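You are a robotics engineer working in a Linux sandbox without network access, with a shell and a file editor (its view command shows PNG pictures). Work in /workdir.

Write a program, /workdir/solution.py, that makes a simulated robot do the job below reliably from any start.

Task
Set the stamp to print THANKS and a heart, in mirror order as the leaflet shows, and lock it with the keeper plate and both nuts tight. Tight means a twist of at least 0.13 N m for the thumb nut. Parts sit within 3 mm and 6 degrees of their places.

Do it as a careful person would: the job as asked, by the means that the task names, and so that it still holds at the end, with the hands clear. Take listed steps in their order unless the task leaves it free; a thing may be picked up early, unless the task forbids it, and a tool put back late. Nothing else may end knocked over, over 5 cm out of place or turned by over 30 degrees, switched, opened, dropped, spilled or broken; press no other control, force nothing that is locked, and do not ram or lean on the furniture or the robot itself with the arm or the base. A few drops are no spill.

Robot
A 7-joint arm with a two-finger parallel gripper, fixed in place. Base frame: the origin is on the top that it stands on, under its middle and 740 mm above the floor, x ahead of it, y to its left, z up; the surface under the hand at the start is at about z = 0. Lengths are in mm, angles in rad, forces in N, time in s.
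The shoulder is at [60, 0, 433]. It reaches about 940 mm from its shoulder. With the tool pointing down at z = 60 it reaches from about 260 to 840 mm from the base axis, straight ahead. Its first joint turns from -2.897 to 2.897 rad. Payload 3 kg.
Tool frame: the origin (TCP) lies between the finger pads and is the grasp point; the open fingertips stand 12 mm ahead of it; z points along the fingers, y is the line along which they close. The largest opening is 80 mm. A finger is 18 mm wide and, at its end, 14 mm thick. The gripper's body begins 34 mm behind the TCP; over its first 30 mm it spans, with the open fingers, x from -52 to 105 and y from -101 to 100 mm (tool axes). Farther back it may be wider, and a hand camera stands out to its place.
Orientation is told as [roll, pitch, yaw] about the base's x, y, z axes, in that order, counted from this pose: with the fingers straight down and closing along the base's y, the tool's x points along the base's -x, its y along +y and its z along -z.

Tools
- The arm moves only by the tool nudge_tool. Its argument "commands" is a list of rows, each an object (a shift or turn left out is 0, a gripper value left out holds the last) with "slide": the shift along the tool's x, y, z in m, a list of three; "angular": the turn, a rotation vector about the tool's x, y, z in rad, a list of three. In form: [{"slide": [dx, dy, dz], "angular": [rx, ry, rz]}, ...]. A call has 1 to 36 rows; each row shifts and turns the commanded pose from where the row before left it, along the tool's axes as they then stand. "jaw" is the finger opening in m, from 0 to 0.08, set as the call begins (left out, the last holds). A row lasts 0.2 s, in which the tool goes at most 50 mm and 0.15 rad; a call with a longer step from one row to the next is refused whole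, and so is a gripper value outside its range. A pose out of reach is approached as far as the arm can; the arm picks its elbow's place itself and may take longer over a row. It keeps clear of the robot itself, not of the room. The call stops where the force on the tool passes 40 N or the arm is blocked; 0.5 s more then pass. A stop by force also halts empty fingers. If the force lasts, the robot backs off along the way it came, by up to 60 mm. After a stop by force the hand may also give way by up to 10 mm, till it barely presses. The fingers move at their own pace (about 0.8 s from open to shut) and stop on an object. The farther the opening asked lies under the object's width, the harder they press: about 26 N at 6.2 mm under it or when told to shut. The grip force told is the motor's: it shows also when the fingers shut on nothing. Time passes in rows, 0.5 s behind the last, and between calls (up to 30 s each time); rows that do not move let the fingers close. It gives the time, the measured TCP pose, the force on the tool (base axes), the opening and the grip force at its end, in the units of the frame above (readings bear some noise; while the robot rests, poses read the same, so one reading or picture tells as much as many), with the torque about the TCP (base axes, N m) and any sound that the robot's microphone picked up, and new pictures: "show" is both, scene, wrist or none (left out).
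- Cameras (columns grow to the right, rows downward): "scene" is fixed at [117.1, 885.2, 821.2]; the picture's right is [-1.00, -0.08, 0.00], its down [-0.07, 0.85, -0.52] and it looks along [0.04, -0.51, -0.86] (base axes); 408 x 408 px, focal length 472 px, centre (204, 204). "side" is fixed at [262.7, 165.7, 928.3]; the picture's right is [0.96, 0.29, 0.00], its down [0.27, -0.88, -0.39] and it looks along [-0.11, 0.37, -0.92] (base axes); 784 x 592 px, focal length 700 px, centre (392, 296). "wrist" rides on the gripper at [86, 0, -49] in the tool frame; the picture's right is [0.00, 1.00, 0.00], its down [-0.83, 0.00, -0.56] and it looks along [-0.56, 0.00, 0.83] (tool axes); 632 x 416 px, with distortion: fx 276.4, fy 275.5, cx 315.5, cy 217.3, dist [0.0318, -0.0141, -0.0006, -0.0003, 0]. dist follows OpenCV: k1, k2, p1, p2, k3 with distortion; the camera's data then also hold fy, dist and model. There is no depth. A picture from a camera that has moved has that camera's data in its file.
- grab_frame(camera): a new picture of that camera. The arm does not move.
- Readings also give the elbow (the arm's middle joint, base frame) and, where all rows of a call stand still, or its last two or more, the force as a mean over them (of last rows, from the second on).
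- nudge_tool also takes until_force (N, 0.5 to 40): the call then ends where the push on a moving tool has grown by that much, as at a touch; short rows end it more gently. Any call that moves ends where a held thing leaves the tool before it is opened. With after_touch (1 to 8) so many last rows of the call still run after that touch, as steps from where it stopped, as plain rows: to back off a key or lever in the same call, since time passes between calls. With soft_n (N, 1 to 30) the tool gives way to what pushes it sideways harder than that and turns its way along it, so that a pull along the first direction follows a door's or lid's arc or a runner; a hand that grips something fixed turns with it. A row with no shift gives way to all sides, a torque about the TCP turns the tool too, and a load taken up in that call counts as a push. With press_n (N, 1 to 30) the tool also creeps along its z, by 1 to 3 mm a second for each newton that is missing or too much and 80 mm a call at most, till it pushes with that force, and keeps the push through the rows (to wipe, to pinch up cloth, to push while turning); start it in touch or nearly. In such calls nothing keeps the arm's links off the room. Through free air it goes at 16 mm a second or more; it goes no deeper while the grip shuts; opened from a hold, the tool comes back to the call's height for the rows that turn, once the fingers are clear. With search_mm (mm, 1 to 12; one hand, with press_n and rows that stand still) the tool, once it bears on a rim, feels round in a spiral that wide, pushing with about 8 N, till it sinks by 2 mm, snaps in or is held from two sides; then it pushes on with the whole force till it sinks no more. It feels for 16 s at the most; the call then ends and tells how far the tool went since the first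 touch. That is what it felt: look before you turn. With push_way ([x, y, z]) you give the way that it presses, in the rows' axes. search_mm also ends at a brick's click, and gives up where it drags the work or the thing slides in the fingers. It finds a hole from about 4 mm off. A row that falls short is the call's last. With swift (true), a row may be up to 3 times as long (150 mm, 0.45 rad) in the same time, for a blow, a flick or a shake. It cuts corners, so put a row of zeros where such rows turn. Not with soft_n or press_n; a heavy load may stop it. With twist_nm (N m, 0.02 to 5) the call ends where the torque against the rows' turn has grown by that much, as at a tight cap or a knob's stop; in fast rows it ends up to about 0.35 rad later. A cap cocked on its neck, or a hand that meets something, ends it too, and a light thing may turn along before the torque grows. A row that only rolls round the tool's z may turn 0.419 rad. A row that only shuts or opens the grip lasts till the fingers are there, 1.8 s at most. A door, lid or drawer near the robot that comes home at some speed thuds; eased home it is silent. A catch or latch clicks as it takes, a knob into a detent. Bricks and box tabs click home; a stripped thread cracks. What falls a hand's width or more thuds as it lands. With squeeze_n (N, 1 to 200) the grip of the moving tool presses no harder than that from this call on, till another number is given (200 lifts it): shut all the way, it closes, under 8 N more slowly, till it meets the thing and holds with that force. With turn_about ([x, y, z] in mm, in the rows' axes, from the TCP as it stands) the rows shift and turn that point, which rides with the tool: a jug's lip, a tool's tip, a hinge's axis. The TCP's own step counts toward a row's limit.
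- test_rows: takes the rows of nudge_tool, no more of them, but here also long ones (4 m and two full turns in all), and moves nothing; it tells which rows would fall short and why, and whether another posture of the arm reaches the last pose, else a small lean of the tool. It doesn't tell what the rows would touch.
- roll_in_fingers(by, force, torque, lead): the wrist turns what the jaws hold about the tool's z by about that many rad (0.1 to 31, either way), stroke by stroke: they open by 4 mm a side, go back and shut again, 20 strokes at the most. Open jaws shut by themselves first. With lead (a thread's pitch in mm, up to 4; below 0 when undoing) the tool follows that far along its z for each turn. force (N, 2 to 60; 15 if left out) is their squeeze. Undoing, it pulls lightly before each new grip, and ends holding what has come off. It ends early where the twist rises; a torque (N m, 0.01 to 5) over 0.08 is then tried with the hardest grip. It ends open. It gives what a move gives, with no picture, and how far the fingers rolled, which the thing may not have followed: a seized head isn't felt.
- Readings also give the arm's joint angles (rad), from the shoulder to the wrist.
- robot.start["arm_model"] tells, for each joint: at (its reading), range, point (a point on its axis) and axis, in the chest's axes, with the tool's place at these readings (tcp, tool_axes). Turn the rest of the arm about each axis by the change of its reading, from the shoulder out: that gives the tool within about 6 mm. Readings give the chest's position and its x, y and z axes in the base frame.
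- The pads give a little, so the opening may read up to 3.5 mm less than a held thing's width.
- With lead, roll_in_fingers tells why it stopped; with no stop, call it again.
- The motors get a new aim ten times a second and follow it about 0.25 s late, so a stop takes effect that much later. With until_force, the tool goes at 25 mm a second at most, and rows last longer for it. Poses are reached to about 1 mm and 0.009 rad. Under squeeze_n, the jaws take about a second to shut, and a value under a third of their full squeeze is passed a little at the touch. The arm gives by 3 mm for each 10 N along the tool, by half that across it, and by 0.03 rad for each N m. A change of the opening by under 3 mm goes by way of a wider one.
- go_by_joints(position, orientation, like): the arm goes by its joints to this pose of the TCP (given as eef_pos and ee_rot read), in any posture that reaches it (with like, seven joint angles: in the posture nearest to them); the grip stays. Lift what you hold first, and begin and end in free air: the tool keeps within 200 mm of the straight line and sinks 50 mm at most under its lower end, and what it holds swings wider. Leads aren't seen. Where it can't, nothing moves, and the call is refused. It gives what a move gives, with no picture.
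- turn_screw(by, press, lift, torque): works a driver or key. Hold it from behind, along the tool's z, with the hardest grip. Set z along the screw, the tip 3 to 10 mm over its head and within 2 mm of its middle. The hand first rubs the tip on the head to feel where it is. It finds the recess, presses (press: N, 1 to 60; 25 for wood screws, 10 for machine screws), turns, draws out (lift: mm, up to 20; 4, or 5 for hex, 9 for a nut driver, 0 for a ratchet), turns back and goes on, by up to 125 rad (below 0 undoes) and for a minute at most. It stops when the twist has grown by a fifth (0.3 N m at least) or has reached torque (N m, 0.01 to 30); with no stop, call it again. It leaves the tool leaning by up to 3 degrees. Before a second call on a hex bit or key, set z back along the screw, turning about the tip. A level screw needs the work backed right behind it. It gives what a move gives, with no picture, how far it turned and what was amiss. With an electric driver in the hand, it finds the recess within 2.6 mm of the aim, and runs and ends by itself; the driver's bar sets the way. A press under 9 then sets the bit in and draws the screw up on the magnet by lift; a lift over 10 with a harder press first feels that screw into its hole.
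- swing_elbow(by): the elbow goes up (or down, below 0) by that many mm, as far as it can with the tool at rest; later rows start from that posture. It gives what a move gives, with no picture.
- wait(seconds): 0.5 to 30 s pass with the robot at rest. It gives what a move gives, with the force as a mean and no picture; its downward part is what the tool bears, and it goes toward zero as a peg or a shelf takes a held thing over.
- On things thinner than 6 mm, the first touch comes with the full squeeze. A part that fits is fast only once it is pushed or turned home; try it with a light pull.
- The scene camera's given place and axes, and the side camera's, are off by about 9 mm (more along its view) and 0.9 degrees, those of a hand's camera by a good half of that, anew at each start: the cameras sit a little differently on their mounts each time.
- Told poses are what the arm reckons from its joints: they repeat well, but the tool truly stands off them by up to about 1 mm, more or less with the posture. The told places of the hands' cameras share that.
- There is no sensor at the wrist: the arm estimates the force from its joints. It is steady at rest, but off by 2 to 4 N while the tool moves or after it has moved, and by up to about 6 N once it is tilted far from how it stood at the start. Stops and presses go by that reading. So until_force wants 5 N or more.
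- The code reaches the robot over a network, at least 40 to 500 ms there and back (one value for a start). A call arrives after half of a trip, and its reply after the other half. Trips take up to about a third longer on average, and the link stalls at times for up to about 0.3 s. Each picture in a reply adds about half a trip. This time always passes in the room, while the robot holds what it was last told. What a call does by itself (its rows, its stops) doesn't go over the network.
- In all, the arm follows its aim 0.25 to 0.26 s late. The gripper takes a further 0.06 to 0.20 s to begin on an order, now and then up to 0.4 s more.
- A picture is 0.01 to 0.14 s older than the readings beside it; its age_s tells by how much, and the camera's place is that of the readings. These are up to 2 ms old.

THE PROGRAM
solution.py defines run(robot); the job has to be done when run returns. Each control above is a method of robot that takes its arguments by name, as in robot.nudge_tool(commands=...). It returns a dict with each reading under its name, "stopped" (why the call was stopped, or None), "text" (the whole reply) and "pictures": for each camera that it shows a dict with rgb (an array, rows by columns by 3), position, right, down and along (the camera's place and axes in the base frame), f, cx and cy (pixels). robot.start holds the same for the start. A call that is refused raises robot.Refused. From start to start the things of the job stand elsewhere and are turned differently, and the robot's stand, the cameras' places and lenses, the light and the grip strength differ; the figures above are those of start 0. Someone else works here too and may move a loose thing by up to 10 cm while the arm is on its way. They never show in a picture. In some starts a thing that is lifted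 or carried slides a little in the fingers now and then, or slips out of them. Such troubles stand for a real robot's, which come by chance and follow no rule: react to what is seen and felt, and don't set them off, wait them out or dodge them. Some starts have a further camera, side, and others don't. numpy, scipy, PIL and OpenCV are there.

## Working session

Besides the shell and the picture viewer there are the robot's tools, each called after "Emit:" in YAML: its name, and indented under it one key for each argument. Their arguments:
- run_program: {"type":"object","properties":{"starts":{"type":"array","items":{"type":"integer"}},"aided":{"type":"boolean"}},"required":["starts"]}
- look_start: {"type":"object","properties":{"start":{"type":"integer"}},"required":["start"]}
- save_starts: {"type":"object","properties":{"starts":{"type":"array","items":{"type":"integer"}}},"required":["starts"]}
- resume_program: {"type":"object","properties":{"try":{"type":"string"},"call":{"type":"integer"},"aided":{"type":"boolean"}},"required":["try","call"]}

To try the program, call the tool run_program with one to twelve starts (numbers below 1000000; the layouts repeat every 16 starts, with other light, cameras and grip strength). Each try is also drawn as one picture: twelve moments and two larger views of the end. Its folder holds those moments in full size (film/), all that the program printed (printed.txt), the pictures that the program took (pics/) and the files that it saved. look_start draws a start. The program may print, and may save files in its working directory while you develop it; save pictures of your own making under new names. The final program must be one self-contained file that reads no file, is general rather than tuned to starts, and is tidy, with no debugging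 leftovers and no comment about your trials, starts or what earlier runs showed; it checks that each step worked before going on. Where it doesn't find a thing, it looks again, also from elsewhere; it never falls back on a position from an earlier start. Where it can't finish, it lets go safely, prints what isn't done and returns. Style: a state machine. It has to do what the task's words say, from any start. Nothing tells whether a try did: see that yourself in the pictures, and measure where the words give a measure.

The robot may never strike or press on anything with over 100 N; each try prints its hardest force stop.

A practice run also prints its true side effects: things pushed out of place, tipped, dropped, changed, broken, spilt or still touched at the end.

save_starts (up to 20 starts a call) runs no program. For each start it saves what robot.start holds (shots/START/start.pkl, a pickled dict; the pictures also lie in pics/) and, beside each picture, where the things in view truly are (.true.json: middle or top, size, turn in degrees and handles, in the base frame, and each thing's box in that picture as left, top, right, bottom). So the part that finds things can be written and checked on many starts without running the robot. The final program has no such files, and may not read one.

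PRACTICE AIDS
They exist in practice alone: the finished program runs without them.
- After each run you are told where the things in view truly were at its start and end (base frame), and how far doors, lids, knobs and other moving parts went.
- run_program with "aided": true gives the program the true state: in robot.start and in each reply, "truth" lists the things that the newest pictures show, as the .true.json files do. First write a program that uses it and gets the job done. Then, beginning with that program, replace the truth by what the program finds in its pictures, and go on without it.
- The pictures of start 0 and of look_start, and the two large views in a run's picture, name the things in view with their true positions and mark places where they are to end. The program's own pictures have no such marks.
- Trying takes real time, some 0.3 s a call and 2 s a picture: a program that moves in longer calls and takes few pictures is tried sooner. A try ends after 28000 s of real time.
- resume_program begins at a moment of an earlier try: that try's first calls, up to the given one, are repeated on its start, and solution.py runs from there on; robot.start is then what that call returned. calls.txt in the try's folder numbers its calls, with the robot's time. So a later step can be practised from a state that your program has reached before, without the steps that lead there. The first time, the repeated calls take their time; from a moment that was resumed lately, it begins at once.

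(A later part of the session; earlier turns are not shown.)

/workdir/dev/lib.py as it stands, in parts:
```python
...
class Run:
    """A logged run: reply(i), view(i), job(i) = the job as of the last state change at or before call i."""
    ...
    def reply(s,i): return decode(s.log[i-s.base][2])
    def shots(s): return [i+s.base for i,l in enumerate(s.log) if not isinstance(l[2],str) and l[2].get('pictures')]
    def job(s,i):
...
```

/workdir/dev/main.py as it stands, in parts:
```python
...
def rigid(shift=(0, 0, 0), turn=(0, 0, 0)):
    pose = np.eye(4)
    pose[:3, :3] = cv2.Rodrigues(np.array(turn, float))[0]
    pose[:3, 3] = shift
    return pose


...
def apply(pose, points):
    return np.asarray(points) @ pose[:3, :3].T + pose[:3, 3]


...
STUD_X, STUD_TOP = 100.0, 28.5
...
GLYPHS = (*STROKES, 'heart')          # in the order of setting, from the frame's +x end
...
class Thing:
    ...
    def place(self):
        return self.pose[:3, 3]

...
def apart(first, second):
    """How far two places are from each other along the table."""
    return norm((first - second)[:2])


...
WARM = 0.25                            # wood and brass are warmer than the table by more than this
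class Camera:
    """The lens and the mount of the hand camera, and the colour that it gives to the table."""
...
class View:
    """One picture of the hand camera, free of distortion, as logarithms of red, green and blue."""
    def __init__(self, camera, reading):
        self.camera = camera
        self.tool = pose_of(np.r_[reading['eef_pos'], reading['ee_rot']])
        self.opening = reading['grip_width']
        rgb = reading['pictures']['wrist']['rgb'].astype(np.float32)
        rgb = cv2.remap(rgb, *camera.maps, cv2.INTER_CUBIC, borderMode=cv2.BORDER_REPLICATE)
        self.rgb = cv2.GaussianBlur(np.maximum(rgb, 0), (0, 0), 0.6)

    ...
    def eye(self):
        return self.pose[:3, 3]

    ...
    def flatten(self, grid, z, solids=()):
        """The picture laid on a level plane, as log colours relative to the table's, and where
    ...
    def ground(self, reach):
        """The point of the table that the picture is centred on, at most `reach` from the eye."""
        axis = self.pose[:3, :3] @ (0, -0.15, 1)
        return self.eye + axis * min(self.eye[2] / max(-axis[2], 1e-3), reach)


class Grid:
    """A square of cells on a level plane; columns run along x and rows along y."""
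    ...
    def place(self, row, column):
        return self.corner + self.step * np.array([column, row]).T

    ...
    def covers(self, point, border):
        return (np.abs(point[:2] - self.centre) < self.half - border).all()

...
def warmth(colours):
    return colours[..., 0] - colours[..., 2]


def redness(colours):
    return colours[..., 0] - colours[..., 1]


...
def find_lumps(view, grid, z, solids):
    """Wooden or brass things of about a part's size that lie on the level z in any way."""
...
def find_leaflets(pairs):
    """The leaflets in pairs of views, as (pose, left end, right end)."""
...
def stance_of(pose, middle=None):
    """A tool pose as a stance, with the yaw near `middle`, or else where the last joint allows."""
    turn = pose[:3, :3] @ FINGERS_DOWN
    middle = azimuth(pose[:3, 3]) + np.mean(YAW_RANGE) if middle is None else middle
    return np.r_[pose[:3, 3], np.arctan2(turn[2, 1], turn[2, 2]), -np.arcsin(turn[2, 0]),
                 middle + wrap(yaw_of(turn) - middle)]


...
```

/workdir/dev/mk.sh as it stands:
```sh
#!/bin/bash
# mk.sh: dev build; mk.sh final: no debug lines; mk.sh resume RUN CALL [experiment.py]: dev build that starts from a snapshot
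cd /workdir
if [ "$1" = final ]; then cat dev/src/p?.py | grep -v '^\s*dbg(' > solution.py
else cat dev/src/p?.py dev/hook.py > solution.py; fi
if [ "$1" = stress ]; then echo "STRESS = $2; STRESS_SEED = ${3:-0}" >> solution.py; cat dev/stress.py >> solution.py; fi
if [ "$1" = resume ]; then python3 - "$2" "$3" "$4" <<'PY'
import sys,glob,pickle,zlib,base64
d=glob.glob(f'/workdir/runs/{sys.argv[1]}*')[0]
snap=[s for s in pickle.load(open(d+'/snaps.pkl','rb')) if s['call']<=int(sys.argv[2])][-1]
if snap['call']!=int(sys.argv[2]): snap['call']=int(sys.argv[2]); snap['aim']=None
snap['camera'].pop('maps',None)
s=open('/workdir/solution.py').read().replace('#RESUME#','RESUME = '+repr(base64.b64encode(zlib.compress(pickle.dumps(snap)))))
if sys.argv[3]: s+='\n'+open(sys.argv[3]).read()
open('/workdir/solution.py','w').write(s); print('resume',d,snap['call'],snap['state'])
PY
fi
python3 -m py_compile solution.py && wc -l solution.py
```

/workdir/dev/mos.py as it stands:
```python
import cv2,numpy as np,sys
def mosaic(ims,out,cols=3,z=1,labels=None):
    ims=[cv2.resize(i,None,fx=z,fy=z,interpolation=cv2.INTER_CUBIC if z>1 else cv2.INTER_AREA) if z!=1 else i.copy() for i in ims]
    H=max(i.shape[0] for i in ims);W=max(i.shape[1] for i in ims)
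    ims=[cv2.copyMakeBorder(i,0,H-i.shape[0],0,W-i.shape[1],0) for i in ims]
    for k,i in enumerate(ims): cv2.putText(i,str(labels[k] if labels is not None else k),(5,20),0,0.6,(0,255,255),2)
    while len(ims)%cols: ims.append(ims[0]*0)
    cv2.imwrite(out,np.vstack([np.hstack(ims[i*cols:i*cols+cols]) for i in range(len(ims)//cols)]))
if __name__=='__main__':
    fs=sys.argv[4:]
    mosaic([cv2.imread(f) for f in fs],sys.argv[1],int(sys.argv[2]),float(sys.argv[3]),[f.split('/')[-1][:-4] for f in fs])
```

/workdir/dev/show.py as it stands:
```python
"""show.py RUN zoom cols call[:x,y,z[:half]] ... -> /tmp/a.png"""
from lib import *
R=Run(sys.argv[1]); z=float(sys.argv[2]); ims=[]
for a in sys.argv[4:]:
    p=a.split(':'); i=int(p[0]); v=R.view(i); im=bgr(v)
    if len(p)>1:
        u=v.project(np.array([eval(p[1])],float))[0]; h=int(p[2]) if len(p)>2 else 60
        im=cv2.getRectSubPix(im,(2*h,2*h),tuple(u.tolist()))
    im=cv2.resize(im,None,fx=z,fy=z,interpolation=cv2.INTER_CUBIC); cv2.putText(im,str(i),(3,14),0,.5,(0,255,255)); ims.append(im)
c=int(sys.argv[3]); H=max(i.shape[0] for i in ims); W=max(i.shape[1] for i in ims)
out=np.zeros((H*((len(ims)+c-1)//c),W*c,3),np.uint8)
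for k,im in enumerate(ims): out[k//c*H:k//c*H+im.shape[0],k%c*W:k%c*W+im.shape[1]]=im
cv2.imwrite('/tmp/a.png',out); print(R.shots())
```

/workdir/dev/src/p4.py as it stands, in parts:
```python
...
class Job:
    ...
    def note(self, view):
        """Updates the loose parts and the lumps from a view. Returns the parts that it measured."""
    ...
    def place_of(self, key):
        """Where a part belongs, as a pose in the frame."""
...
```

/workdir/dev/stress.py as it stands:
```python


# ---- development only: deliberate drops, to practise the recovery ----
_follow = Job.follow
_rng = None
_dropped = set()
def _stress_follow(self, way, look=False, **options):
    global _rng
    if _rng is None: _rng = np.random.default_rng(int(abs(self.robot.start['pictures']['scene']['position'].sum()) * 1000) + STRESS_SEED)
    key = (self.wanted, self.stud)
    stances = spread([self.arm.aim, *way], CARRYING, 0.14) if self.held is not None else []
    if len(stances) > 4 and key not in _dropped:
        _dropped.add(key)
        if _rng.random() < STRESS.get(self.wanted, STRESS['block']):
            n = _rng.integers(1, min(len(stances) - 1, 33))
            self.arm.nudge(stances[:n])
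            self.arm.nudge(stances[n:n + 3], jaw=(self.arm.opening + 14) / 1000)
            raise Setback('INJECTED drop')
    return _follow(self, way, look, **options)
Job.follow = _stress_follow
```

Emit:
run_program:
  starts: [20000,30001,40002,50003,60004,70005,80006,90007]

```text
start 20000: the program ran to its end; ended at 760 s after 554 calls; force stops 0; side effects: none; picture: runs/036_start20000/film.png
truly, at the start (base frame, mm): stamp frame middle [55.0, 495.0, 14.0], turned 43.0 degrees; letter t block middle [-93.0, 341.0, 13.0], turned 156.0 degrees; letter h block middle [274.0, 478.0, 13.0], turned 168.0 degrees; letter a block middle [-121.0, 439.0, 13.0], turned 164.0 degrees; letter n block middle [357.0, 388.0, 13.0], turned -107.0 degrees; letter k block middle [-59.0, 397.0, 13.0], turned -144.0 degrees; letter s block middle [190.0, 709.0, 13.0], turned 139.0 degrees; heart block middle [-78.0, 479.0, 13.0], turned -110.0 degrees; keeper plate middle [77.0, 392.0, 15.0], turned 44.0 degrees; thumb nut middle [-31.0, 513.0, 6.0], turned -39.0 degrees; thumb nut middle [329.0, 608.0, 6.0], turned -148.0 degrees; plate rest middle [77.0, 392.0, 6.0], turned 44.0 degrees
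truly, at the end (base frame, mm): stamp frame middle [56.0, 494.0, 14.0], turned 43.0 degrees; letter t block middle [96.0, 531.0, 21.0], turned 43.0 degrees; letter h block middle [83.0, 519.0, 21.0], turned 43.0 degrees; letter a block middle [69.0, 507.0, 21.0], turned 43.0 degrees; letter n block middle [56.0, 495.0, 21.0], turned 43.0 degrees; letter k block middle [43.0, 483.0, 21.0], turned 43.0 degrees; letter s block middle [30.0, 470.0, 21.0], turned 43.0 degrees; heart block middle [15.0, 457.0, 21.0], turned 43.0 degrees; keeper plate middle [55.0, 495.0, 16.0], turned 43.0 degrees; thumb nut middle [129.0, 562.0, 24.0], turned -50.0 degrees; thumb nut middle [-18.0, 426.0, 24.0], turned -168.0 degrees; plate rest middle [76.0, 392.0, 6.0], turned 44.0 degrees; leaflet middle [-104.0, 669.0, 133.0], turned 42.0 degrees; low diamond tile middle [-183.0, 240.0, 7.0], turned 38.0 degrees; tall diamond tile middle [-240.0, 296.0, 11.0], turned 50.0 degrees; tall diamond tile middle [-127.0, 183.0, 11.0], turned 47.0 degrees
Twist on the first nut: about 0.28 N m
Twist on the second nut: about 0.33 N m
The stamp is set and locked.

start 30001: the program ran to its end; ended at 755 s after 511 calls; force stops 0; side effects: none; picture: runs/036_start30001/film.png
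truly, at the start (base frame, mm): stamp frame middle [347.0, 314.0, 14.0], turned -1.0 degrees; letter t block middle [55.0, 478.0, 13.0], turned -177.0 degrees; letter h block middle [305.0, 102.0, 13.0], turned -112.0 degrees; letter a block middle [163.0, 390.0, 13.0], turned 40.0 degrees; letter n block middle [443.0, 68.0, 13.0], turned 151.0 degrees; letter k block middle [338.0, 386.0, 13.0], turned -47.0 degrees; letter s block middle [579.0, 266.0, 13.0], turned -158.0 degrees; heart block middle [255.0, 396.0, 13.0], turned 113.0 degrees; keeper plate middle [343.0, 217.0, 15.0], turned 3.0 degrees; thumb nut middle [146.0, 297.0, 6.0], turned 129.0 degrees; thumb nut middle [503.0, 345.0, 6.0], turned 102.0 degrees; leaflet middle [364.0, 546.0, 133.0], turned 2.0 degrees; tall diamond tile middle [-10.0, 379.0, 11.0], turned 5.0 degrees; plate rest middle [343.0, 217.0, 6.0], turned 3.0 degrees; low diamond tile middle [-10.0, 299.0, 7.0], turned -7.0 degrees; tall diamond tile middle [-10.0, 219.0, 11.0], turned 2.0 degrees
truly, at the end (base frame, mm): stamp frame middle [347.0, 312.0, 14.0], turned -1.0 degrees; letter t block middle [402.0, 311.0, 21.0], turned -1.0 degrees; letter h block middle [384.0, 312.0, 21.0], turned 179.0 degrees; letter a block middle [366.0, 312.0, 21.0], turned -1.0 degrees; letter n block middle [348.0, 312.0, 21.0], turned -1.0 degrees; letter k block middle [330.0, 312.0, 21.0], turned -1.0 degrees; letter s block middle [312.0, 312.0, 21.0], turned 179.0 degrees; heart block middle [293.0, 313.0, 21.0], turned -1.0 degrees; keeper plate middle [348.0, 312.0, 16.0], turned -1.0 degrees; thumb nut middle [247.0, 313.0, 24.0], turned 105.0 degrees; thumb nut middle [447.0, 311.0, 24.0], turned 92.0 degrees; plate rest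 middle [343.0, 218.0, 6.0], turned 3.0 degrees; leaflet middle [364.0, 546.0, 133.0], turned 2.0 degrees; low diamond tile middle [-10.0, 299.0, 7.0], turned -7.0 degrees; tall diamond tile middle [-10.0, 379.0, 11.0], turned 5.0 degrees; tall diamond tile middle [-10.0, 219.0, 11.0], turned 2.0 degrees
Twist on the first nut: about 0.33 N m
Twist on the second nut: about 0.17 N m
The stamp is set and locked.

start 40002: the program ran to its end; ended at 826 s after 502 calls; force stops 0; side effects: none; picture: runs/036_start40002/film.png
truly, at the start (base frame, mm): stamp frame middle [158.0, 600.0, 14.0], turned -131.0 degrees; letter t block middle [241.0, 556.0, 13.0], turned -173.0 degrees; letter h block middle [310.0, 734.0, 13.0], turned -26.0 degrees; letter a block middle [41.0, 433.0, 13.0], turned -29.0 degrees; letter n block middle [459.0, 638.0, 13.0], turned 47.0 degrees; letter k block middle [-49.0, 389.0, 13.0], turned 9.0 degrees; letter s block middle [244.0, 802.0, 13.0], turned -143.0 degrees; heart block middle [-178.0, 432.0, 13.0], turned 4.0 degrees; keeper plate middle [297.0, 470.0, 15.0], turned 28.0 degrees; thumb nut middle [183.0, 314.0, 6.0], turned 31.0 degrees; thumb nut middle [294.0, 610.0, 6.0], turned 128.0 degrees; plate rest middle [297.0, 470.0, 6.0], turned 28.0 degrees
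truly, at the end (base frame, mm): stamp frame middle [159.0, 598.0, 14.0], turned -131.0 degrees; letter t block middle [195.0, 640.0, 21.0], turned 49.0 degrees; letter h block middle [183.0, 626.0, 21.0], turned -131.0 degrees; letter a block middle [171.0, 612.0, 21.0], turned 49.0 degrees; letter n block middle [159.0, 599.0, 21.0], turned 49.0 degrees; letter k block middle [147.0, 585.0, 21.0], turned 49.0 degrees; letter s block middle [136.0, 571.0, 21.0], turned 49.0 degrees; heart block middle [124.0, 558.0, 21.0], turned 49.0 degrees; keeper plate middle [159.0, 598.0, 16.0], turned 49.0 degrees; thumb nut middle [93.0, 522.0, 24.0], turned 23.0 degrees; thumb nut middle [224.0, 673.0, 24.0], turned 99.0 degrees; leaflet middle [-24.0, 683.0, 133.0], turned 52.0 degrees; plate rest middle [297.0, 470.0, 6.0], turned 28.0 degrees; tall diamond tile middle [-134.0, 332.0, 11.0], turned 50.0 degrees; low diamond tile middle [-77.0, 275.0, 7.0], turned 38.0 degrees; tall diamond tile middle [-21.0, 218.0, 11.0], turned 47.0 degrees
Twist on the first nut: about 0.33 N m
Twist on the second nut: about 0.27 N m
The stamp is set and locked.

start 50003: the program ran to its end; ended at 835 s after 512 calls; force stops 0; side effects: none; picture: runs/036_start50003/film.png
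truly, at the start (base frame, mm): stamp frame middle [143.0, 507.0, 14.0], turned 42.0 degrees; letter t block middle [41.0, 533.0, 13.0], turned -180.0 degrees; letter h block middle [391.0, 646.0, 13.0], turned -44.0 degrees; letter a block middle [91.0, 578.0, 13.0], turned 70.0 degrees; letter n block middle [313.0, 340.0, 13.0], turned 70.0 degrees; letter k block middle [-62.0, 420.0, 13.0], turned 164.0 degrees; letter s block middle [247.0, 681.0, 13.0], turned -140.0 degrees; heart block middle [-24.0, 463.0, 13.0], turned 39.0 degrees; keeper plate middle [263.0, 486.0, 15.0], turned 39.0 degrees; thumb nut middle [340.0, 406.0, 6.0], turned 139.0 degrees; thumb nut middle [129.0, 632.0, 6.0], turned 128.0 degrees; low diamond tile middle [-77.0, 275.0, 7.0], turned 38.0 degrees; tall diamond tile middle [-21.0, 218.0, 11.0], turned 47.0 degrees; plate rest middle [263.0, 486.0, 6.0], turned 39.0 degrees; leaflet middle [-6.0, 709.0, 133.0], turned 52.0 degrees
truly, at the end (base frame, mm): stamp frame middle [148.0, 505.0, 14.0], turned 41.0 degrees; letter t block middle [189.0, 541.0, 21.0], turned 41.0 degrees; letter h block middle [176.0, 529.0, 21.0], turned -139.0 degrees; letter a block middle [162.0, 518.0, 21.0], turned 41.0 degrees; letter n block middle [148.0, 506.0, 21.0], turned 41.0 degrees; letter k block middle [135.0, 494.0, 21.0], turned 41.0 degrees; letter s block middle [121.0, 482.0, 21.0], turned -139.0 degrees; heart block middle [107.0, 470.0, 21.0], turned 41.0 degrees; keeper plate middle [147.0, 505.0, 16.0], turned 41.0 degrees; thumb nut middle [72.0, 440.0, 24.0], turned 119.0 degrees; thumb nut middle [223.0, 570.0, 24.0], turned 79.0 degrees; plate rest middle [263.0, 485.0, 6.0], turned 39.0 degrees; leaflet middle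 [-6.0, 709.0, 133.0], turned 52.0 degrees; low diamond tile middle [-77.0, 275.0, 7.0], turned 38.0 degrees; tall diamond tile middle [-21.0, 218.0, 11.0], turned 47.0 degrees
Setback in RUN_DOWN: the frame has moved
Twist on the first nut: about 0.38 N m
Twist on the second nut: about 0.34 N m
The stamp is set and locked.

start 60004: the program ran to its end; ended at 755 s after 495 calls; force stops 0; side effects: none; picture: runs/036_start60004/film.png
truly, at the start (base frame, mm): stamp frame middle [32.0, 437.0, 14.0], turned 46.0 degrees; letter t block middle [-325.0, 448.0, 13.0], turned -48.0 degrees; letter h block middle [194.0, 573.0, 13.0], turned 34.0 degrees; letter a block middle [-83.0, 440.0, 13.0], turned 18.0 degrees; letter n block middle [252.0, 517.0, 13.0], turned 23.0 degrees; letter k block middle [-108.0, 259.0, 13.0], turned 15.0 degrees; letter s block middle [121.0, 563.0, 13.0], turned -119.0 degrees; heart block middle [33.0, 535.0, 13.0], turned -166.0 degrees; keeper plate middle [119.0, 367.0, 15.0], turned 46.0 degrees; thumb nut middle [-159.0, 334.0, 6.0], turned 20.0 degrees; thumb nut middle [254.0, 417.0, 6.0], turned -65.0 degrees; leaflet middle [-85.0, 665.0, 133.0], turned 49.0 degrees; plate rest middle [119.0, 367.0, 6.0], turned 46.0 degrees; tall diamond tile middle [-275.0, 261.0, 11.0], turned 50.0 degrees; low diamond tile middle [-219.0, 204.0, 7.0], turned 38.0 degrees
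truly, at the end (base frame, mm): stamp frame middle [32.0, 437.0, 14.0], turned 45.0 degrees; letter t block middle [70.0, 476.0, 21.0], turned 45.0 degrees; letter h block middle [58.0, 463.0, 21.0], turned 45.0 degrees; letter a block middle [45.0, 450.0, 21.0], turned 45.0 degrees; letter n block middle [32.0, 438.0, 21.0], turned 45.0 degrees; letter k block middle [20.0, 425.0, 21.0], turned 45.0 degrees; letter s block middle [7.0, 412.0, 21.0], turned -135.0 degrees; heart block middle [-5.0, 399.0, 21.0], turned 45.0 degrees; keeper plate middle [31.0, 437.0, 16.0], turned 45.0 degrees; thumb nut middle [-157.0, 427.0, 10.0], turned -24.0 degrees; thumb nut middle [103.0, 508.0, 24.0], turned -101.0 degrees; plate rest middle [119.0, 367.0, 6.0], turned 46.0 degrees
Setback in PUT_ASIDE: stopped in row 2: the held thing left the tool; the commanded pose is now the measured one
Setback in PUT_ASIDE: stopped in row 13: the held thing left the tool; the commanded pose is now the measured one
Setback in SET_BLOCK: stopped in row 18: the held thing left the tool; the commanded pose is now the measured one
Setback in SET_NUT: stopped in row 7: the held thing left the tool; the commanded pose is now the measured one
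Setback in EXAMINE: out of reach, approached as far as the arm can
Not done: the second nut

start 70005: the program ran to its end; ended at 887 s after 643 calls; force stops 0; side effects: none; picture: runs/036_start70005/film.png
truly, at the start (base frame, mm): stamp frame middle [46.0, 396.0, 14.0], turned 40.0 degrees; letter t block middle [-37.0, 253.0, 13.0], turned 125.0 degrees; letter h block middle [84.0, 559.0, 13.0], turned 173.0 degrees; letter a block middle [32.0, 502.0, 13.0], turned 128.0 degrees; letter n block middle [142.0, 576.0, 13.0], turned 42.0 degrees; letter s block middle [315.0, 370.0, 13.0], turned 165.0 degrees; heart block middle [-18.0, 448.0, 13.0], turned -23.0 degrees; keeper plate middle [165.0, 344.0, 15.0], turned 43.0 degrees; thumb nut middle [-92.0, 277.0, 6.0], turned 74.0 degrees; thumb nut middle [215.0, 503.0, 6.0], turned -5.0 degrees; plate rest middle [165.0, 344.0, 6.0], turned 43.0 degrees
truly, at the end (base frame, mm): stamp frame middle [47.0, 395.0, 14.0], turned 40.0 degrees; letter t block middle [89.0, 431.0, 21.0], turned 40.0 degrees; letter h block middle [75.0, 419.0, 21.0], turned 40.0 degrees; letter a block middle [61.0, 407.0, 21.0], turned 40.0 degrees; letter n block middle [47.0, 395.0, 21.0], turned 40.0 degrees; letter k block middle [33.0, 383.0, 21.0], turned 40.0 degrees; letter s block middle [19.0, 372.0, 21.0], turned 40.0 degrees; heart block middle [6.0, 360.0, 21.0], turned 40.0 degrees; keeper plate middle [46.0, 395.0, 16.0], turned 40.0 degrees; thumb nut middle [-29.0, 330.0, 24.0], turned 4.0 degrees; thumb nut middle [123.0, 459.0, 24.0], turned -4.0 degrees; plate rest middle [165.0, 344.0, 6.0], turned 43.0 degrees; leaflet middle [-120.0, 587.0, 133.0], turned 44.0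 degrees; low diamond tile middle [-183.0, 169.0, 7.0], turned 38.0 degrees; tall diamond tile middle [-240.0, 226.0, 11.0], turned 50.0 degrees; low diamond tile middle [-254.0, 98.0, 7.0], turned 41.0 degrees
Setback in SET_BLOCK: stopped in row 11: the held thing left the tool; the commanded pose is now the measured one
Twist on the first nut: about 0.17 N m
Twist on the second nut: about 0.21 N m
The stamp is set and locked.

start 80006: the program ran to its end; ended at 734 s after 525 calls; force stops 0; side effects: none; picture: runs/036_start80006/film.png
truly, at the start (base frame, mm): stamp frame middle [57.0, 458.0, 14.0], turned 45.0 degrees; letter t block middle [-158.0, 398.0, 13.0], turned 99.0 degrees; letter h block middle [222.0, 343.0, 13.0], turned 30.0 degrees; letter a block middle [-44.0, 515.0, 13.0], turned 155.0 degrees; letter n block middle [330.0, 586.0, 13.0], turned 2.0 degrees; letter k block middle [-80.0, 335.0, 13.0], turned 58.0 degrees; letter s block middle [120.0, 626.0, 13.0], turned -179.0 degrees; heart block middle [-110.0, 475.0, 13.0], turned 102.0 degrees; keeper plate middle [131.0, 420.0, 15.0], turned 45.0 degrees; thumb nut middle [7.0, 541.0, 6.0], turned -58.0 degrees; thumb nut middle [199.0, 587.0, 6.0], turned 75.0 degrees; tall diamond tile middle [-240.0, 296.0, 11.0], turned 50.0 degrees; low diamond tile middle [-183.0, 240.0, 7.0], turned 38.0 degrees; leaflet middle [-122.0, 684.0, 133.0], turned 46.0 degrees; plate rest middle [131.0, 420.0, 6.0], turned 45.0 degrees; tall diamond tile middle [-127.0, 183.0, 11.0], turned 47.0 degrees
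truly, at the end (base frame, mm): stamp frame middle [60.0, 456.0, 14.0], turned 46.0 degrees; letter t block middle [98.0, 496.0, 21.0], turned 46.0 degrees; letter h block middle [86.0, 483.0, 21.0], turned 46.0 degrees; letter a block middle [73.0, 470.0, 21.0], turned 46.0 degrees; letter n block middle [60.0, 457.0, 21.0], turned 46.0 degrees; letter k block middle [48.0, 444.0, 21.0], turned 46.0 degrees; letter s block middle [35.0, 431.0, 21.0], turned -134.0 degrees; heart block middle [22.0, 418.0, 21.0], turned 46.0 degrees; keeper plate middle [60.0, 457.0, 16.0], turned 45.0 degrees; thumb nut middle [-10.0, 385.0, 24.0], turned -115.0 degrees; thumb nut middle [130.0, 528.0, 24.0], turned 57.0 degrees; plate rest middle [132.0, 420.0, 6.0], turned 45.0 degrees; leaflet middle [-122.0, 684.0, 133.0], turned 46.0 degrees; low diamond tile middle [-183.0, 240.0, 7.0], turned 38.0 degrees; tall diamond tile middle [-240.0, 296.0, 11.0], turned 50.0 degrees
Setback in APPROACH: stopped in row 6: the arm was blocked (arm near the robot's body); the commanded pose is now the measured one
Setback in PUT_ASIDE: stopped in row 7: the arm was blocked (arm near the robot's body); the commanded pose is now the measured one
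Twist on the first nut: about 0.38 N m
Twist on the second nut: about 0.26 N m
The stamp is set and locked.

start 90007: the program ran to its end; ended at 874 s after 591 calls; force stops 0; side effects: none; picture: runs/036_start90007/film.png
truly, at the start (base frame, mm): stamp frame middle [107.0, 461.0, 14.0], turned 48.0 degrees; letter t block middle [-32.0, 365.0, 13.0], turned 96.0 degrees; letter h block middle [238.0, 661.0, 13.0], turned -145.0 degrees; letter a block middle [72.0, 539.0, 13.0], turned -39.0 degrees; letter n block middle [251.0, 501.0, 13.0], turned -158.0 degrees; letter k block middle [-118.0, 401.0, 13.0], turned -119.0 degrees; letter s block middle [306.0, 353.0, 13.0], turned -81.0 degrees; heart block middle [-117.0, 295.0, 13.0], turned 151.0 degrees; keeper plate middle [88.0, 309.0, 15.0], turned 46.0 degrees; thumb nut middle [118.0, 611.0, 6.0], turned 161.0 degrees; thumb nut middle [216.0, 619.0, 6.0], turned -131.0 degrees; plate rest middle [88.0, 309.0, 6.0], turned 46.0 degrees; leaflet middle [-22.0, 674.0, 133.0], turned 41.0 degrees
truly, at the end (base frame, mm): stamp frame middle [109.0, 461.0, 14.0], turned 48.0 degrees; letter t block middle [145.0, 502.0, 21.0], turned 48.0 degrees; letter h block middle [133.0, 489.0, 21.0], turned -132.0 degrees; letter a block middle [121.0, 476.0, 21.0], turned 48.0 degrees; letter n block middle [109.0, 462.0, 21.0], turned 48.0 degrees; letter k block middle [97.0, 449.0, 21.0], turned 48.0 degrees; letter s block middle [85.0, 436.0, 21.0], turned -132.0 degrees; heart block middle [72.0, 421.0, 21.0], turned 48.0 degrees; keeper plate middle [109.0, 462.0, 16.0], turned 48.0 degrees; thumb nut middle [42.0, 387.0, 24.0], turned 105.0 degrees; thumb nut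 middle [175.0, 536.0, 24.0], turned -142.0 degrees; plate rest middle [88.0, 309.0, 6.0], turned 46.0 degrees; leaflet middle [-22.0, 674.0, 133.0], turned 41.0 degrees; low diamond tile middle [-148.0, 204.0, 7.0], turned 38.0 degrees; tall diamond tile middle [-204.0, 261.0, 11.0], turned 50.0 degrees
Twist on the first nut: about 0.23 N m
Twist on the second nut: about 0.26 N m
The stamp is set and locked.
```

View /workdir/runs/036_start60004/film.png

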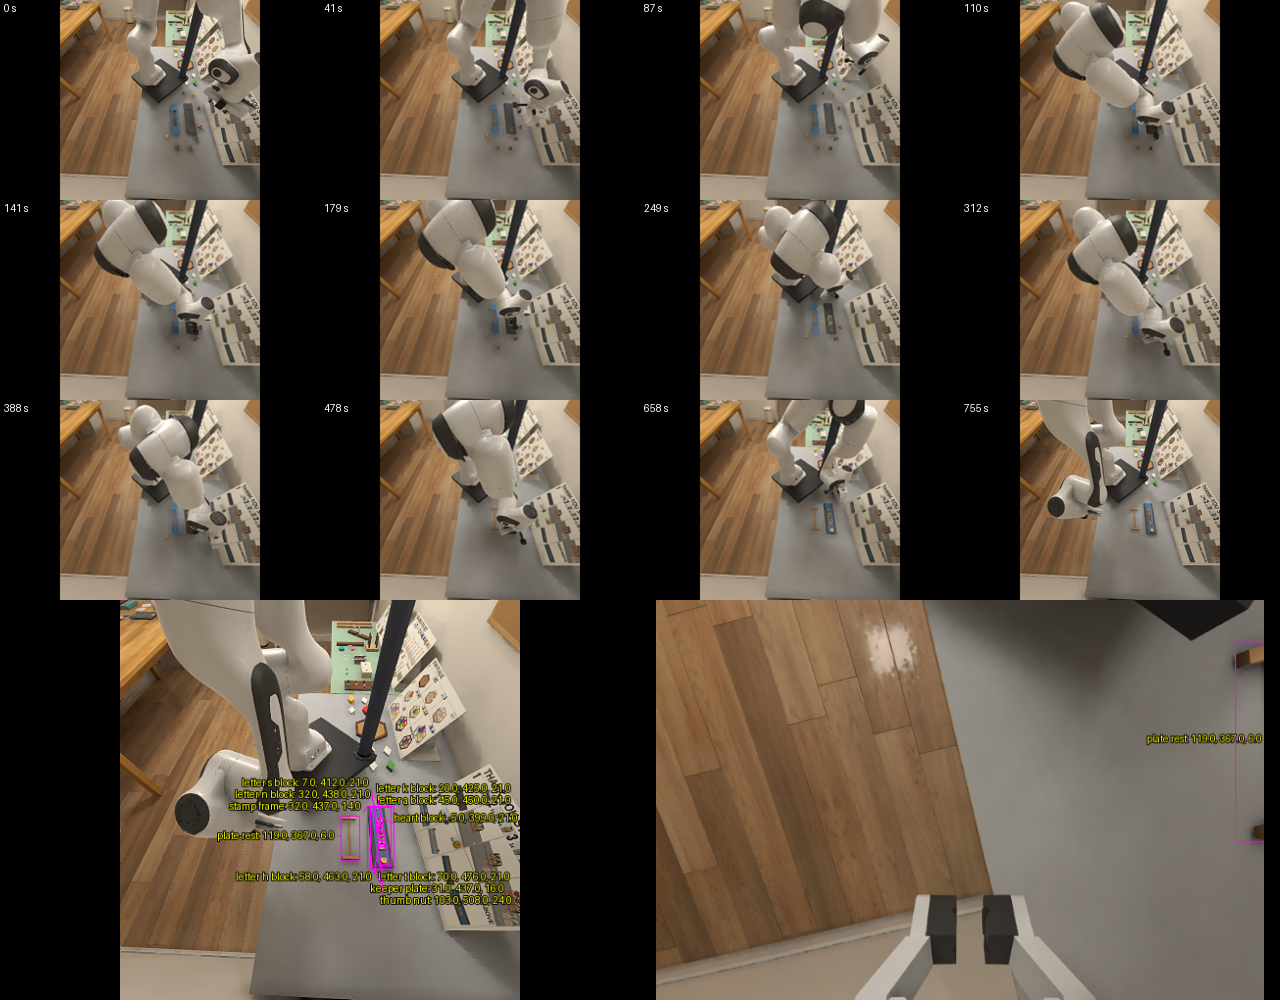

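```bash
cd /workdir; ls runs/036_start60004; ls runs/036_start60004/pics | tail -5; tail -5 runs/036_start60004/calls.txt | cut -c1-200; dev/mk.sh
```

```text
calls.txt
film
film.png
pics
printed.txt
solution.py
525_wrist.png
528_wrist.json
528_wrist.png
541_wrist.json
541_wrist.png
491 748.4 s test_rows
492 748.6 s test_rows
493 751.9 s nudge_tool
494 753.3 s nudge_tool
495 754.5 s nudge_tool
2305 solution.py
```

Emit:
run_program:
  starts: [60004,80006]

```text
start 60004: the program ran to its end; ended at 313 s after 167 calls; force stops 0; side effects: none; picture: runs/037_start60004/film.png
truly, at the start (base frame, mm): stamp frame middle [32.0, 437.0, 14.0], turned 46.0 degrees; letter t block middle [-325.0, 448.0, 13.0], turned -48.0 degrees; letter h block middle [194.0, 573.0, 13.0], turned 34.0 degrees; letter a block middle [-83.0, 440.0, 13.0], turned 18.0 degrees; letter n block middle [252.0, 517.0, 13.0], turned 23.0 degrees; letter k block middle [-108.0, 259.0, 13.0], turned 15.0 degrees; letter s block middle [121.0, 563.0, 13.0], turned -119.0 degrees; heart block middle [33.0, 535.0, 13.0], turned -166.0 degrees; keeper plate middle [119.0, 367.0, 15.0], turned 46.0 degrees; thumb nut middle [-159.0, 334.0, 6.0], turned 20.0 degrees; thumb nut middle [254.0, 417.0, 6.0], turned -65.0 degrees; leaflet middle [-85.0, 665.0, 133.0], turned 49.0 degrees; plate rest middle [119.0, 367.0, 6.0], turned 46.0 degrees; tall diamond tile middle [-275.0, 261.0, 11.0], turned 50.0 degrees; low diamond tile middle [-219.0, 204.0, 7.0], turned 38.0 degrees
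truly, at the end (base frame, mm): stamp frame middle [34.0, 439.0, 14.0], turned 46.0 degrees; letter t block middle [73.0, 478.0, 21.0], turned 46.0 degrees; letter h block middle [61.0, 466.0, 21.0], turned 46.0 degrees; letter a block middle [48.0, 453.0, 21.0], turned 46.0 degrees; letter n block middle [35.0, 440.0, 21.0], turned 46.0 degrees; letter k block middle [-74.0, 180.0, 13.0], turned 12.0 degrees; letter s block middle [121.0, 563.0, 13.0], turned -119.0 degrees; heart block middle [33.0, 535.0, 13.0], turned -166.0 degrees; keeper plate middle [119.0, 367.0, 15.0], turned 46.0 degrees; thumb nut middle [-159.0, 334.0, 6.0], turned 20.0 degrees; thumb nut middle [254.0, 417.0, 6.0], turned -65.0 degrees; leaflet middle [-85.0, 665.0, 133.0], turned 49.0 degrees; tall diamond tile middle [-275.0, 261.0, 11.0], turned 50.0 degrees
Setback in APPROACH: no grip has room
Setback in APPROACH: no grip has room
Setback in APPROACH: no grip has room
Setback in APPROACH: no grip has room
Setback in APPROACH: no grip has room
Setback in APPROACH: no grip has room
Setback in APPROACH: no grip has room
Setback in APPROACH: no grip has room
Setback in APPROACH: no grip has room
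Setback in APPROACH: no grip has room
Setback in APPROACH: no grip has room
Setback in APPROACH: no grip has room
Setback in APPROACH: no grip has room
Setback in APPROACH: no grip has room
Setback in APPROACH: no grip has room
Setback in APPROACH: no grip has room
Setback in APPROACH: no grip has room
Setback in APPROACH: no grip has room
Setback in APPROACH: no grip has room
Setback in APPROACH: no grip has room
Setback in APPROACH: no grip has room
Setback in APPROACH: no grip has room
Setback in APPROACH: no grip has room
Not done: the K block, the S block, the heart block, the plate, the first nut, the second nut

start 80006: the program ran to its end; ended at 788 s after 568 calls; force stops 0; side effects: none; picture: runs/037_start80006/film.png
truly, at the start (base frame, mm): stamp frame middle [57.0, 458.0, 14.0], turned 45.0 degrees; letter t block middle [-158.0, 398.0, 13.0], turned 99.0 degrees; letter h block middle [222.0, 343.0, 13.0], turned 30.0 degrees; letter a block middle [-44.0, 515.0, 13.0], turned 155.0 degrees; letter n block middle [330.0, 586.0, 13.0], turned 2.0 degrees; letter k block middle [-80.0, 335.0, 13.0], turned 58.0 degrees; letter s block middle [120.0, 626.0, 13.0], turned -179.0 degrees; heart block middle [-110.0, 475.0, 13.0], turned 102.0 degrees; keeper plate middle [131.0, 420.0, 15.0], turned 45.0 degrees; thumb nut middle [7.0, 541.0, 6.0], turned -58.0 degrees; thumb nut middle [199.0, 587.0, 6.0], turned 75.0 degrees; tall diamond tile middle [-240.0, 296.0, 11.0], turned 50.0 degrees; low diamond tile middle [-183.0, 240.0, 7.0], turned 38.0 degrees; leaflet middle [-122.0, 684.0, 133.0], turned 46.0 degrees; plate rest middle [131.0, 420.0, 6.0], turned 45.0 degrees; tall diamond tile middle [-127.0, 183.0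, 11.0], turned 47.0 degrees
truly, at the end (base frame, mm): stamp frame middle [60.0, 456.0, 14.0], turned 45.0 degrees; letter t block middle [98.0, 494.0, 21.0], turned 45.0 degrees; letter h block middle [85.0, 482.0, 21.0], turned 45.0 degrees; letter a block middle [73.0, 469.0, 21.0], turned 45.0 degrees; letter n block middle [60.0, 456.0, 21.0], turned 45.0 degrees; letter k block middle [47.0, 443.0, 21.0], turned 45.0 degrees; letter s block middle [34.0, 431.0, 21.0], turned -135.0 degrees; heart block middle [21.0, 418.0, 21.0], turned 46.0 degrees; keeper plate middle [59.0, 456.0, 16.0], turned 45.0 degrees; thumb nut middle [130.0, 526.0, 24.0], turned -83.0 degrees; thumb nut middle [-11.0, 385.0, 24.0], turned 76.0 degrees; plate rest middle [131.0, 420.0, 6.0], turned 45.0 degrees; leaflet middle [-122.0, 684.0, 133.0], turned 46.0 degrees; low diamond tile middle [-183.0, 240.0, 7.0], turned 38.0 degrees; tall diamond tile middle [-240.0, 296.0, 11.0], turned 50.0 degrees
Setback in GRIP: stopped in row 1: the arm was blocked (arm near the robot's body); the commanded pose is now the measured one
Setback in PUT_ASIDE: stopped in row 19: the held thing left the tool; the commanded pose is now the measured one
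Twist on the first nut: about 0.32 N m
Twist on the second nut: about 0.34 N m
The stamp is set and locked.
```

```bash
cd /workdir; python3 - <<'E'
import glob,json,cv2,numpy as np
fs=sorted(glob.glob('runs/036_start60004/pics/*_wrist.png'))
print(json.load(open(fs[-1][:-3]+'json')).keys())
ims=[]
for f in fs[-34:]:
    j=json.load(open(f[:-3]+'json')); P=np.array(j['position']); Rm=np.array([j['right'],j['down'],j['along']])
    l=Rm@(np.array([-157,427,10])-P); u=l[:2]/l[2]*j['f']+(j['cx'],j['cy'])
    inside=l[2]>0 and 0<u[0]<632 and 0<u[1]<416
    print(f[-13:-10],P.round(),inside and u.round(), end=' | ')
    if inside:
        im=cv2.imread(f); c=cv2.getRectSubPix(im,(100,100),tuple(u.tolist())); c=cv2.resize(c,None,fx=1.8,fy=1.8,interpolation=cv2.INTER_CUBIC); cv2.putText(c,f[-13:-10],(3,14),0,.5,(0,255,255)); ims.append(c)
ims=ims[-14:]
while len(ims)%7: ims.append(ims[0]*0)
cv2.imwrite('/tmp/a.png',np.vstack([np.hstack(ims[k:k+7]) for k in range(0,len(ims),7)]))
E
```

```text
dict_keys(['position', 'right', 'down', 'along', 'f', 'cx', 'cy', 'fy', 'dist', 'model', 'age_s'])
323 [ 92. 498. 167.] [177. 322.] | 325 [297. 492. 114.] False | 331 [162. 571. 112.] False | 339 [138. 588.  90.] False | 346 [138. 587.  90.] False | 352 [138. 588.  90.] False | 363 [138. 588.  89.] False | 369 [138. 587.  88.] False | 376 [138. 587.  87.] False | 386 [138. 588.  87.] False | 397 [138. 587.  86.] False | 405 [137. 588.  86.] False | 416 [137. 587.  85.] False | 425 [138. 587.  85.] False | 440 [138. 588.  84.] False | 448 [166. 567.  83.] False | 452 [184. 538.  83.] False | 456 [189. 505.  83.] False | 460 [180. 471.  82.] False | 467 [-84. 292. 114.] [175. 302.] | 476 [ -5. 324. 110.] [250. 351.] | 480 [-11. 317. 238.] [272. 277.] | 482 [ 40. 296. 372.] [287. 251.] | 496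 [-170.  398.  359.] [285.  36.] | 499 [277. 260. 371.] [402. 344.] | 508 [-373.  334.  313.] False | 510 [375. 231. 315.] [ 22. 236.] | 512 [-299.  374.  312.] False | 514 [199. 476. 372.] [612. 107.] | 516 [-154.  316.  154.] [302. 191.] | 518 [332. 134. 316.] False | 525 [321. 531. 371.] False | 528 [-16. 721. 314.] False | 541 [267. 125. 191.] False | 
```

View /tmp/a.png

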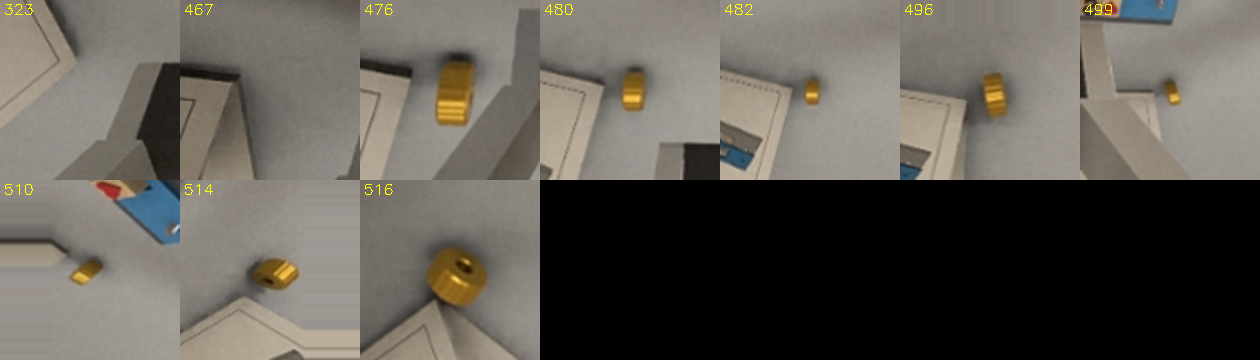

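```bash
cd /workdir/dev; grep -h "leaflets" ../runs/037_start60004/dbg.txt | cut -c1-200; python3 - <<'E'
from lib import *
import glob
mast=np.array([-155,172])
for tag in ('032_start51','037_start80006'):
    R=Run(tag)
    for k,(n,kw,r) in enumerate(R.log):
        if isinstance(r,dict) and r.get('stopped') and "robot's body" in r['stopped']:
            print(tag,k,r['eef_pos'],r['joint angles'],r['elbow'],np.linalg.norm(np.array(r['elbow'][:2])-mast).round(),r['ft_force'])
            for j in range(k+1,k+9):
                n,kw,r=R.log[j]
                if n!='test_rows' and isinstance(r,dict): print('    ',j,n,r['eef_pos'],r['elbow'],r['stopped'])
for d in sorted(glob.glob('/workdir/runs/03[237]_*')):
    log=pickle.load(open(d+'/log.pkl','rb'))
    e=np.array([r['elbow'] for n,kw,r in log if isinstance(r,dict) and 'elbow' in r])
    print(d[-7:],np.linalg.norm(e[:,:2]-mast,axis=1).min().round(),end='; ')
R=Run('037_start60004'); print(); print(R.shots()[-8:])
E
python3 show.py 037_start60004 1 2 $(python3 -c "
from lib import *
print(*Run('037_start60004').shots()[-2:])") >/dev/null
```

```text
[15]    leaflets [array([-152.,  444.,  135.,  777.]), array([-636.,  -20., -333.,  271.])]
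032_start51 195 [3.5, 367.8, 76.2] [-0.656, -0.616, 2.642, 2.527, 1.796, 0.3, -1.915] [-108.2, 179.0, 649.2] 47.0 [-0.2, -0.1, -1.4]
     196 nudge_tool [5.1, 365.1, 96.0] [-95.9, 167.0, 666.9] None
     198 nudge_tool [141.9, 506.4, 139.0] [-94.1, 225.1, 613.0] None
     200 nudge_tool [-0.2, 369.2, 71.4] [-100.9, 186.0, 648.0] None
     201 nudge_tool [0.4, 368.7, 47.7] [-110.0, 201.1, 626.9] None
     202 nudge_tool [0.4, 368.9, 21.3] [-119.0, 214.9, 602.0] None
     203 nudge_tool [0.5, 368.9, 21.4] [-119.0, 214.0, 602.0] None
037_start80006 90 [-80.7, 333.6, 70.8] [1.955, 0.513, -0.028, 2.716, -0.185, -0.087, 1.1] [-22.8, 210.9, 668.0] 138.0 [-0.5, -0.9, 0.2]
     91 nudge_tool [-80.5, 333.4, 90.2] [-14.1, 195.0, 684.9] None
     92 go_by_joints [-93.6, 382.2, 121.2] [-7.1, 178.8, 697.8] None
     93 go_by_joints [-107.6, 425.5, 163.9] [0.8, 162.0, 710.0] None
     94 go_by_joints [-122.6, 460.1, 213.8] [8.0, 145.1, 720.9] None
     95 go_by_joints [-136.5, 485.5, 273.2] [14.1, 126.1, 730.9] None
     96 go_by_joints [-151.0, 500.7, 338.8] [16.1, 103.9, 739.1] None
     98 nudge_tool [-68.2, 344.9, 117.9] [7.0, 172.0, 705.9] None
start44 232.0; start46 267.0; start48 103.0; start49 192.0; start50 65.0; start51 47.0; start52 52.0; start53 137.0; start54 133.0; start55 137.0; start56 285.0; start57 278.0; start58 248.0; start59 288.0; start60 228.0; start61 272.0; start62 287.0; start63 282.0; rt60004 105.0; rt80006 127.0; 
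[84, 91, 103, 105, 113, 124, 126, 128]
```

View /tmp/a.png

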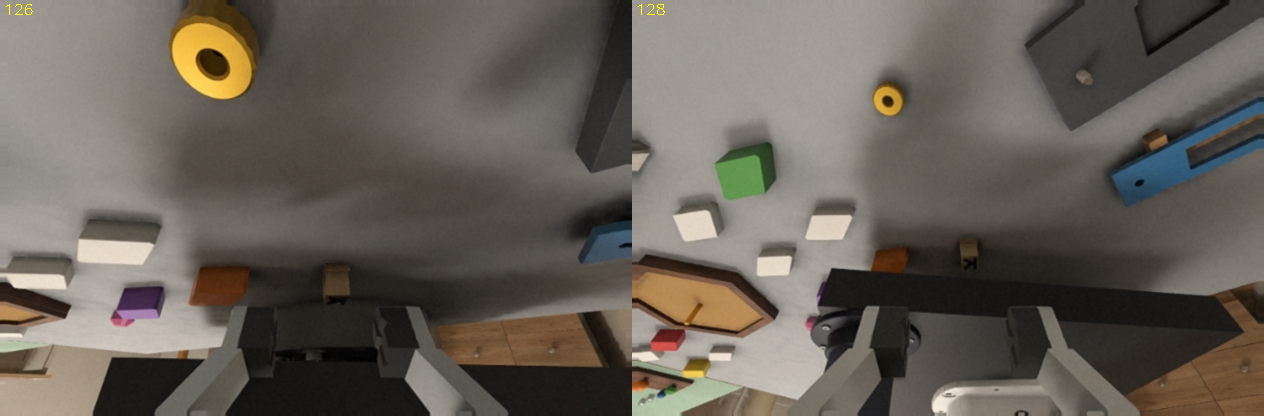

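```bash
cd /workdir/dev; cat > x11.py <<'E'
from lib import *
import json
R=Run('037_start60004'); job=R.job(30)
told=Camera(R.reply(0)).mount
def view(k,opening=30):
    f=f'/workdir/runs/036_start60004/pics/{k}_wrist'; j=json.load(open(f+'.json'))
    P=rigid(j['position']); P[:3,:3]=Rotation.from_matrix(np.array([j['right'],j['down'],j['along']]).T).as_matrix()
    s=stance_of(P@inv(told))
    return View(job.camera,{'eef_pos':s[:3],'ee_rot':s[3:],'grip_width':opening,'pictures':{'wrist':{'rgb':cv2.imread(f+'.png')[...,::-1]}}})
if __name__=='__main__':
  N=np.array([-157,427,10.])
  for k in (480,482,496,499,510,514,516):
    v=view(k,2); grid=Grid(v.ground(600),min(v.eye[2],420),1)
    out=[]
    for sc in (job.room.screens,[]):
        out.append([t.place[:2].round().tolist() for t in find_lumps(v,grid,0,sc) if apart(t.place,N)<40])
    foot=v.eye+(N-v.eye)*v.eye[2]/(v.eye[2]-10)
    c,seen=v.flatten(Grid(foot,25,1),0,job.room.screens); w=warmth(c)>WARM
    print(k,out,grid.covers(N,0),w.sum(),(w&seen).sum(),np.percentile(redness(c)[w],[10,25,50]).round(2),np.median(warmth(c)[w]).round(2))
E
python3 x11.py
```

```text
480 [[[-155.0, 430.0]], [[-155.0, 430.0]]] True 408 408 [0.12 0.17 0.21] 0.98
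482 [[[-155.0, 430.0]], [[-155.0, 430.0]]] True 360 360 [0.1  0.14 0.19] 0.8
496 [[[-156.0, 429.0]], [[-156.0, 430.0]]] True 306 306 [0.11 0.17 0.22] 1.0
499 [[], []] True 489 60 [0.09 0.13 0.17] 0.74
510 [[], []] False 606 606 [0.1  0.14 0.17] 0.85
514 [[[-154.0, 429.0]], [[-154.0, 429.0]]] True 511 511 [0.11 0.17 0.22] 1.02
516 [[[-155.0, 424.0]], [[-154.0, 429.0]]] True 581 359 [0.13 0.21 0.24] 1.14
```

```bash
cd /workdir/dev; cat > x12.py <<'E'
from x11 import *
import glob
ks=[f[-13:-10] for f in sorted(glob.glob('/workdir/runs/036_start60004/pics/*_wrist.png'))]
print(ks[:14])
vs=[view(k,4) for k in ks[1:9]]
print([v.eye.round().tolist() for v in vs])
n=sum(v.eye[2]>400 for v in vs)//2*2
pairs=list(zip(vs[0:n:2],vs[1:n:2]))
L=find_leaflets(pairs)
print([apply(p,[(l,0,0),(r,0,0)])[:,:2].round().ravel() for p,l,r in L])
job.room.leaflets=L
N=np.array([-157,427,10.])
job.built={k:job.place_of(k) for k in (*GLYPHS,'plate',STUD_X)}
job.loose=[];job.lumps=[]
for k in (480,482,496,499,510,514,516):
    v=view(k,2); job.note(v)
    print(k,[(t.name,t.place[:2].round().tolist(),round(t.seen_from),bool(t.measured)) for t in job.loose+job.lumps if apart(t.place,N)<40])
E
python3 x12.py 2>&1 | grep -v "lumps\|measure " | cut -c1-400; sed -n '425,470p' ../runs/036_start60004/calls.txt | awk '{printf "%s %s %s; ",$1,$2,$4}'
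```

```text
['000', '002', '003', '005', '006', '007', '009', '012', '014', '017', '019', '025', '039', '042']
[[150.0, 355.0, 477.0], [164.0, 413.0, 477.0], [257.0, 308.0, 477.0], [288.0, 361.0, 477.0], [-36.0, 352.0, 477.0], [-52.0, 411.0, 477.0], [-23.0, 362.0, 178.0], [59.0, 431.0, 203.0]]
[array([-154.,  432.,  128.,  762.]), array([-634.,  -19., -336.,  277.])]
480 []
482 []
496 []
499 []
510 []
514 [('lump', [-156.0, 426.0], 514, False)]
516 [('lump', [-156.0, 426.0], 514, False)]
425 657.3 nudge_tool; 426 658.3 nudge_tool; 427 659.3 nudge_tool; 428 660.5 nudge_tool; 429 660.6 test_rows; 430 662.5 nudge_tool; 431 663.5 nudge_tool; 432 664.7 nudge_tool; 433 664.9 test_rows; 434 666.3 nudge_tool; 435 666.6 test_rows; 436 668.9 nudge_tool; 437 669.5 test_rows; 438 669.6 test_rows; 439 669.6 test_rows; 440 669.8 test_rows; 441 669.9 test_rows; 442 670.0 test_rows; 443 670.1 test_rows; 444 670.2 test_rows; 445 670.3 test_rows; 446 670.4 test_rows; 447 670.5 test_rows; 448 670.6 test_rows; 449 670.7 test_rows; 450 673.3 nudge_tool; 451 675.2 nudge_tool; 452 675.3 test_rows; 453 679.4 nudge_tool; 454 681.4 go_by_joints; 455 682.9 go_by_joints; 456 684.3 go_by_joints; 457 685.7 go_by_joints; 458 687.1 go_by_joints; 459 688.5 test_rows; 460 699.2 nudge_tool; 461 700.2 nudge_tool; 462 700.9 test_rows; 463 707.1 nudge_tool; 464 707.8 test_rows; 465 712.6 nudge_tool; 466 713.0 test_rows; 467 716.4 nudge_tool; 468 717.3 test_rows; 469 720.1 nudge_tool; 470 720.4 test_rows; 
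```

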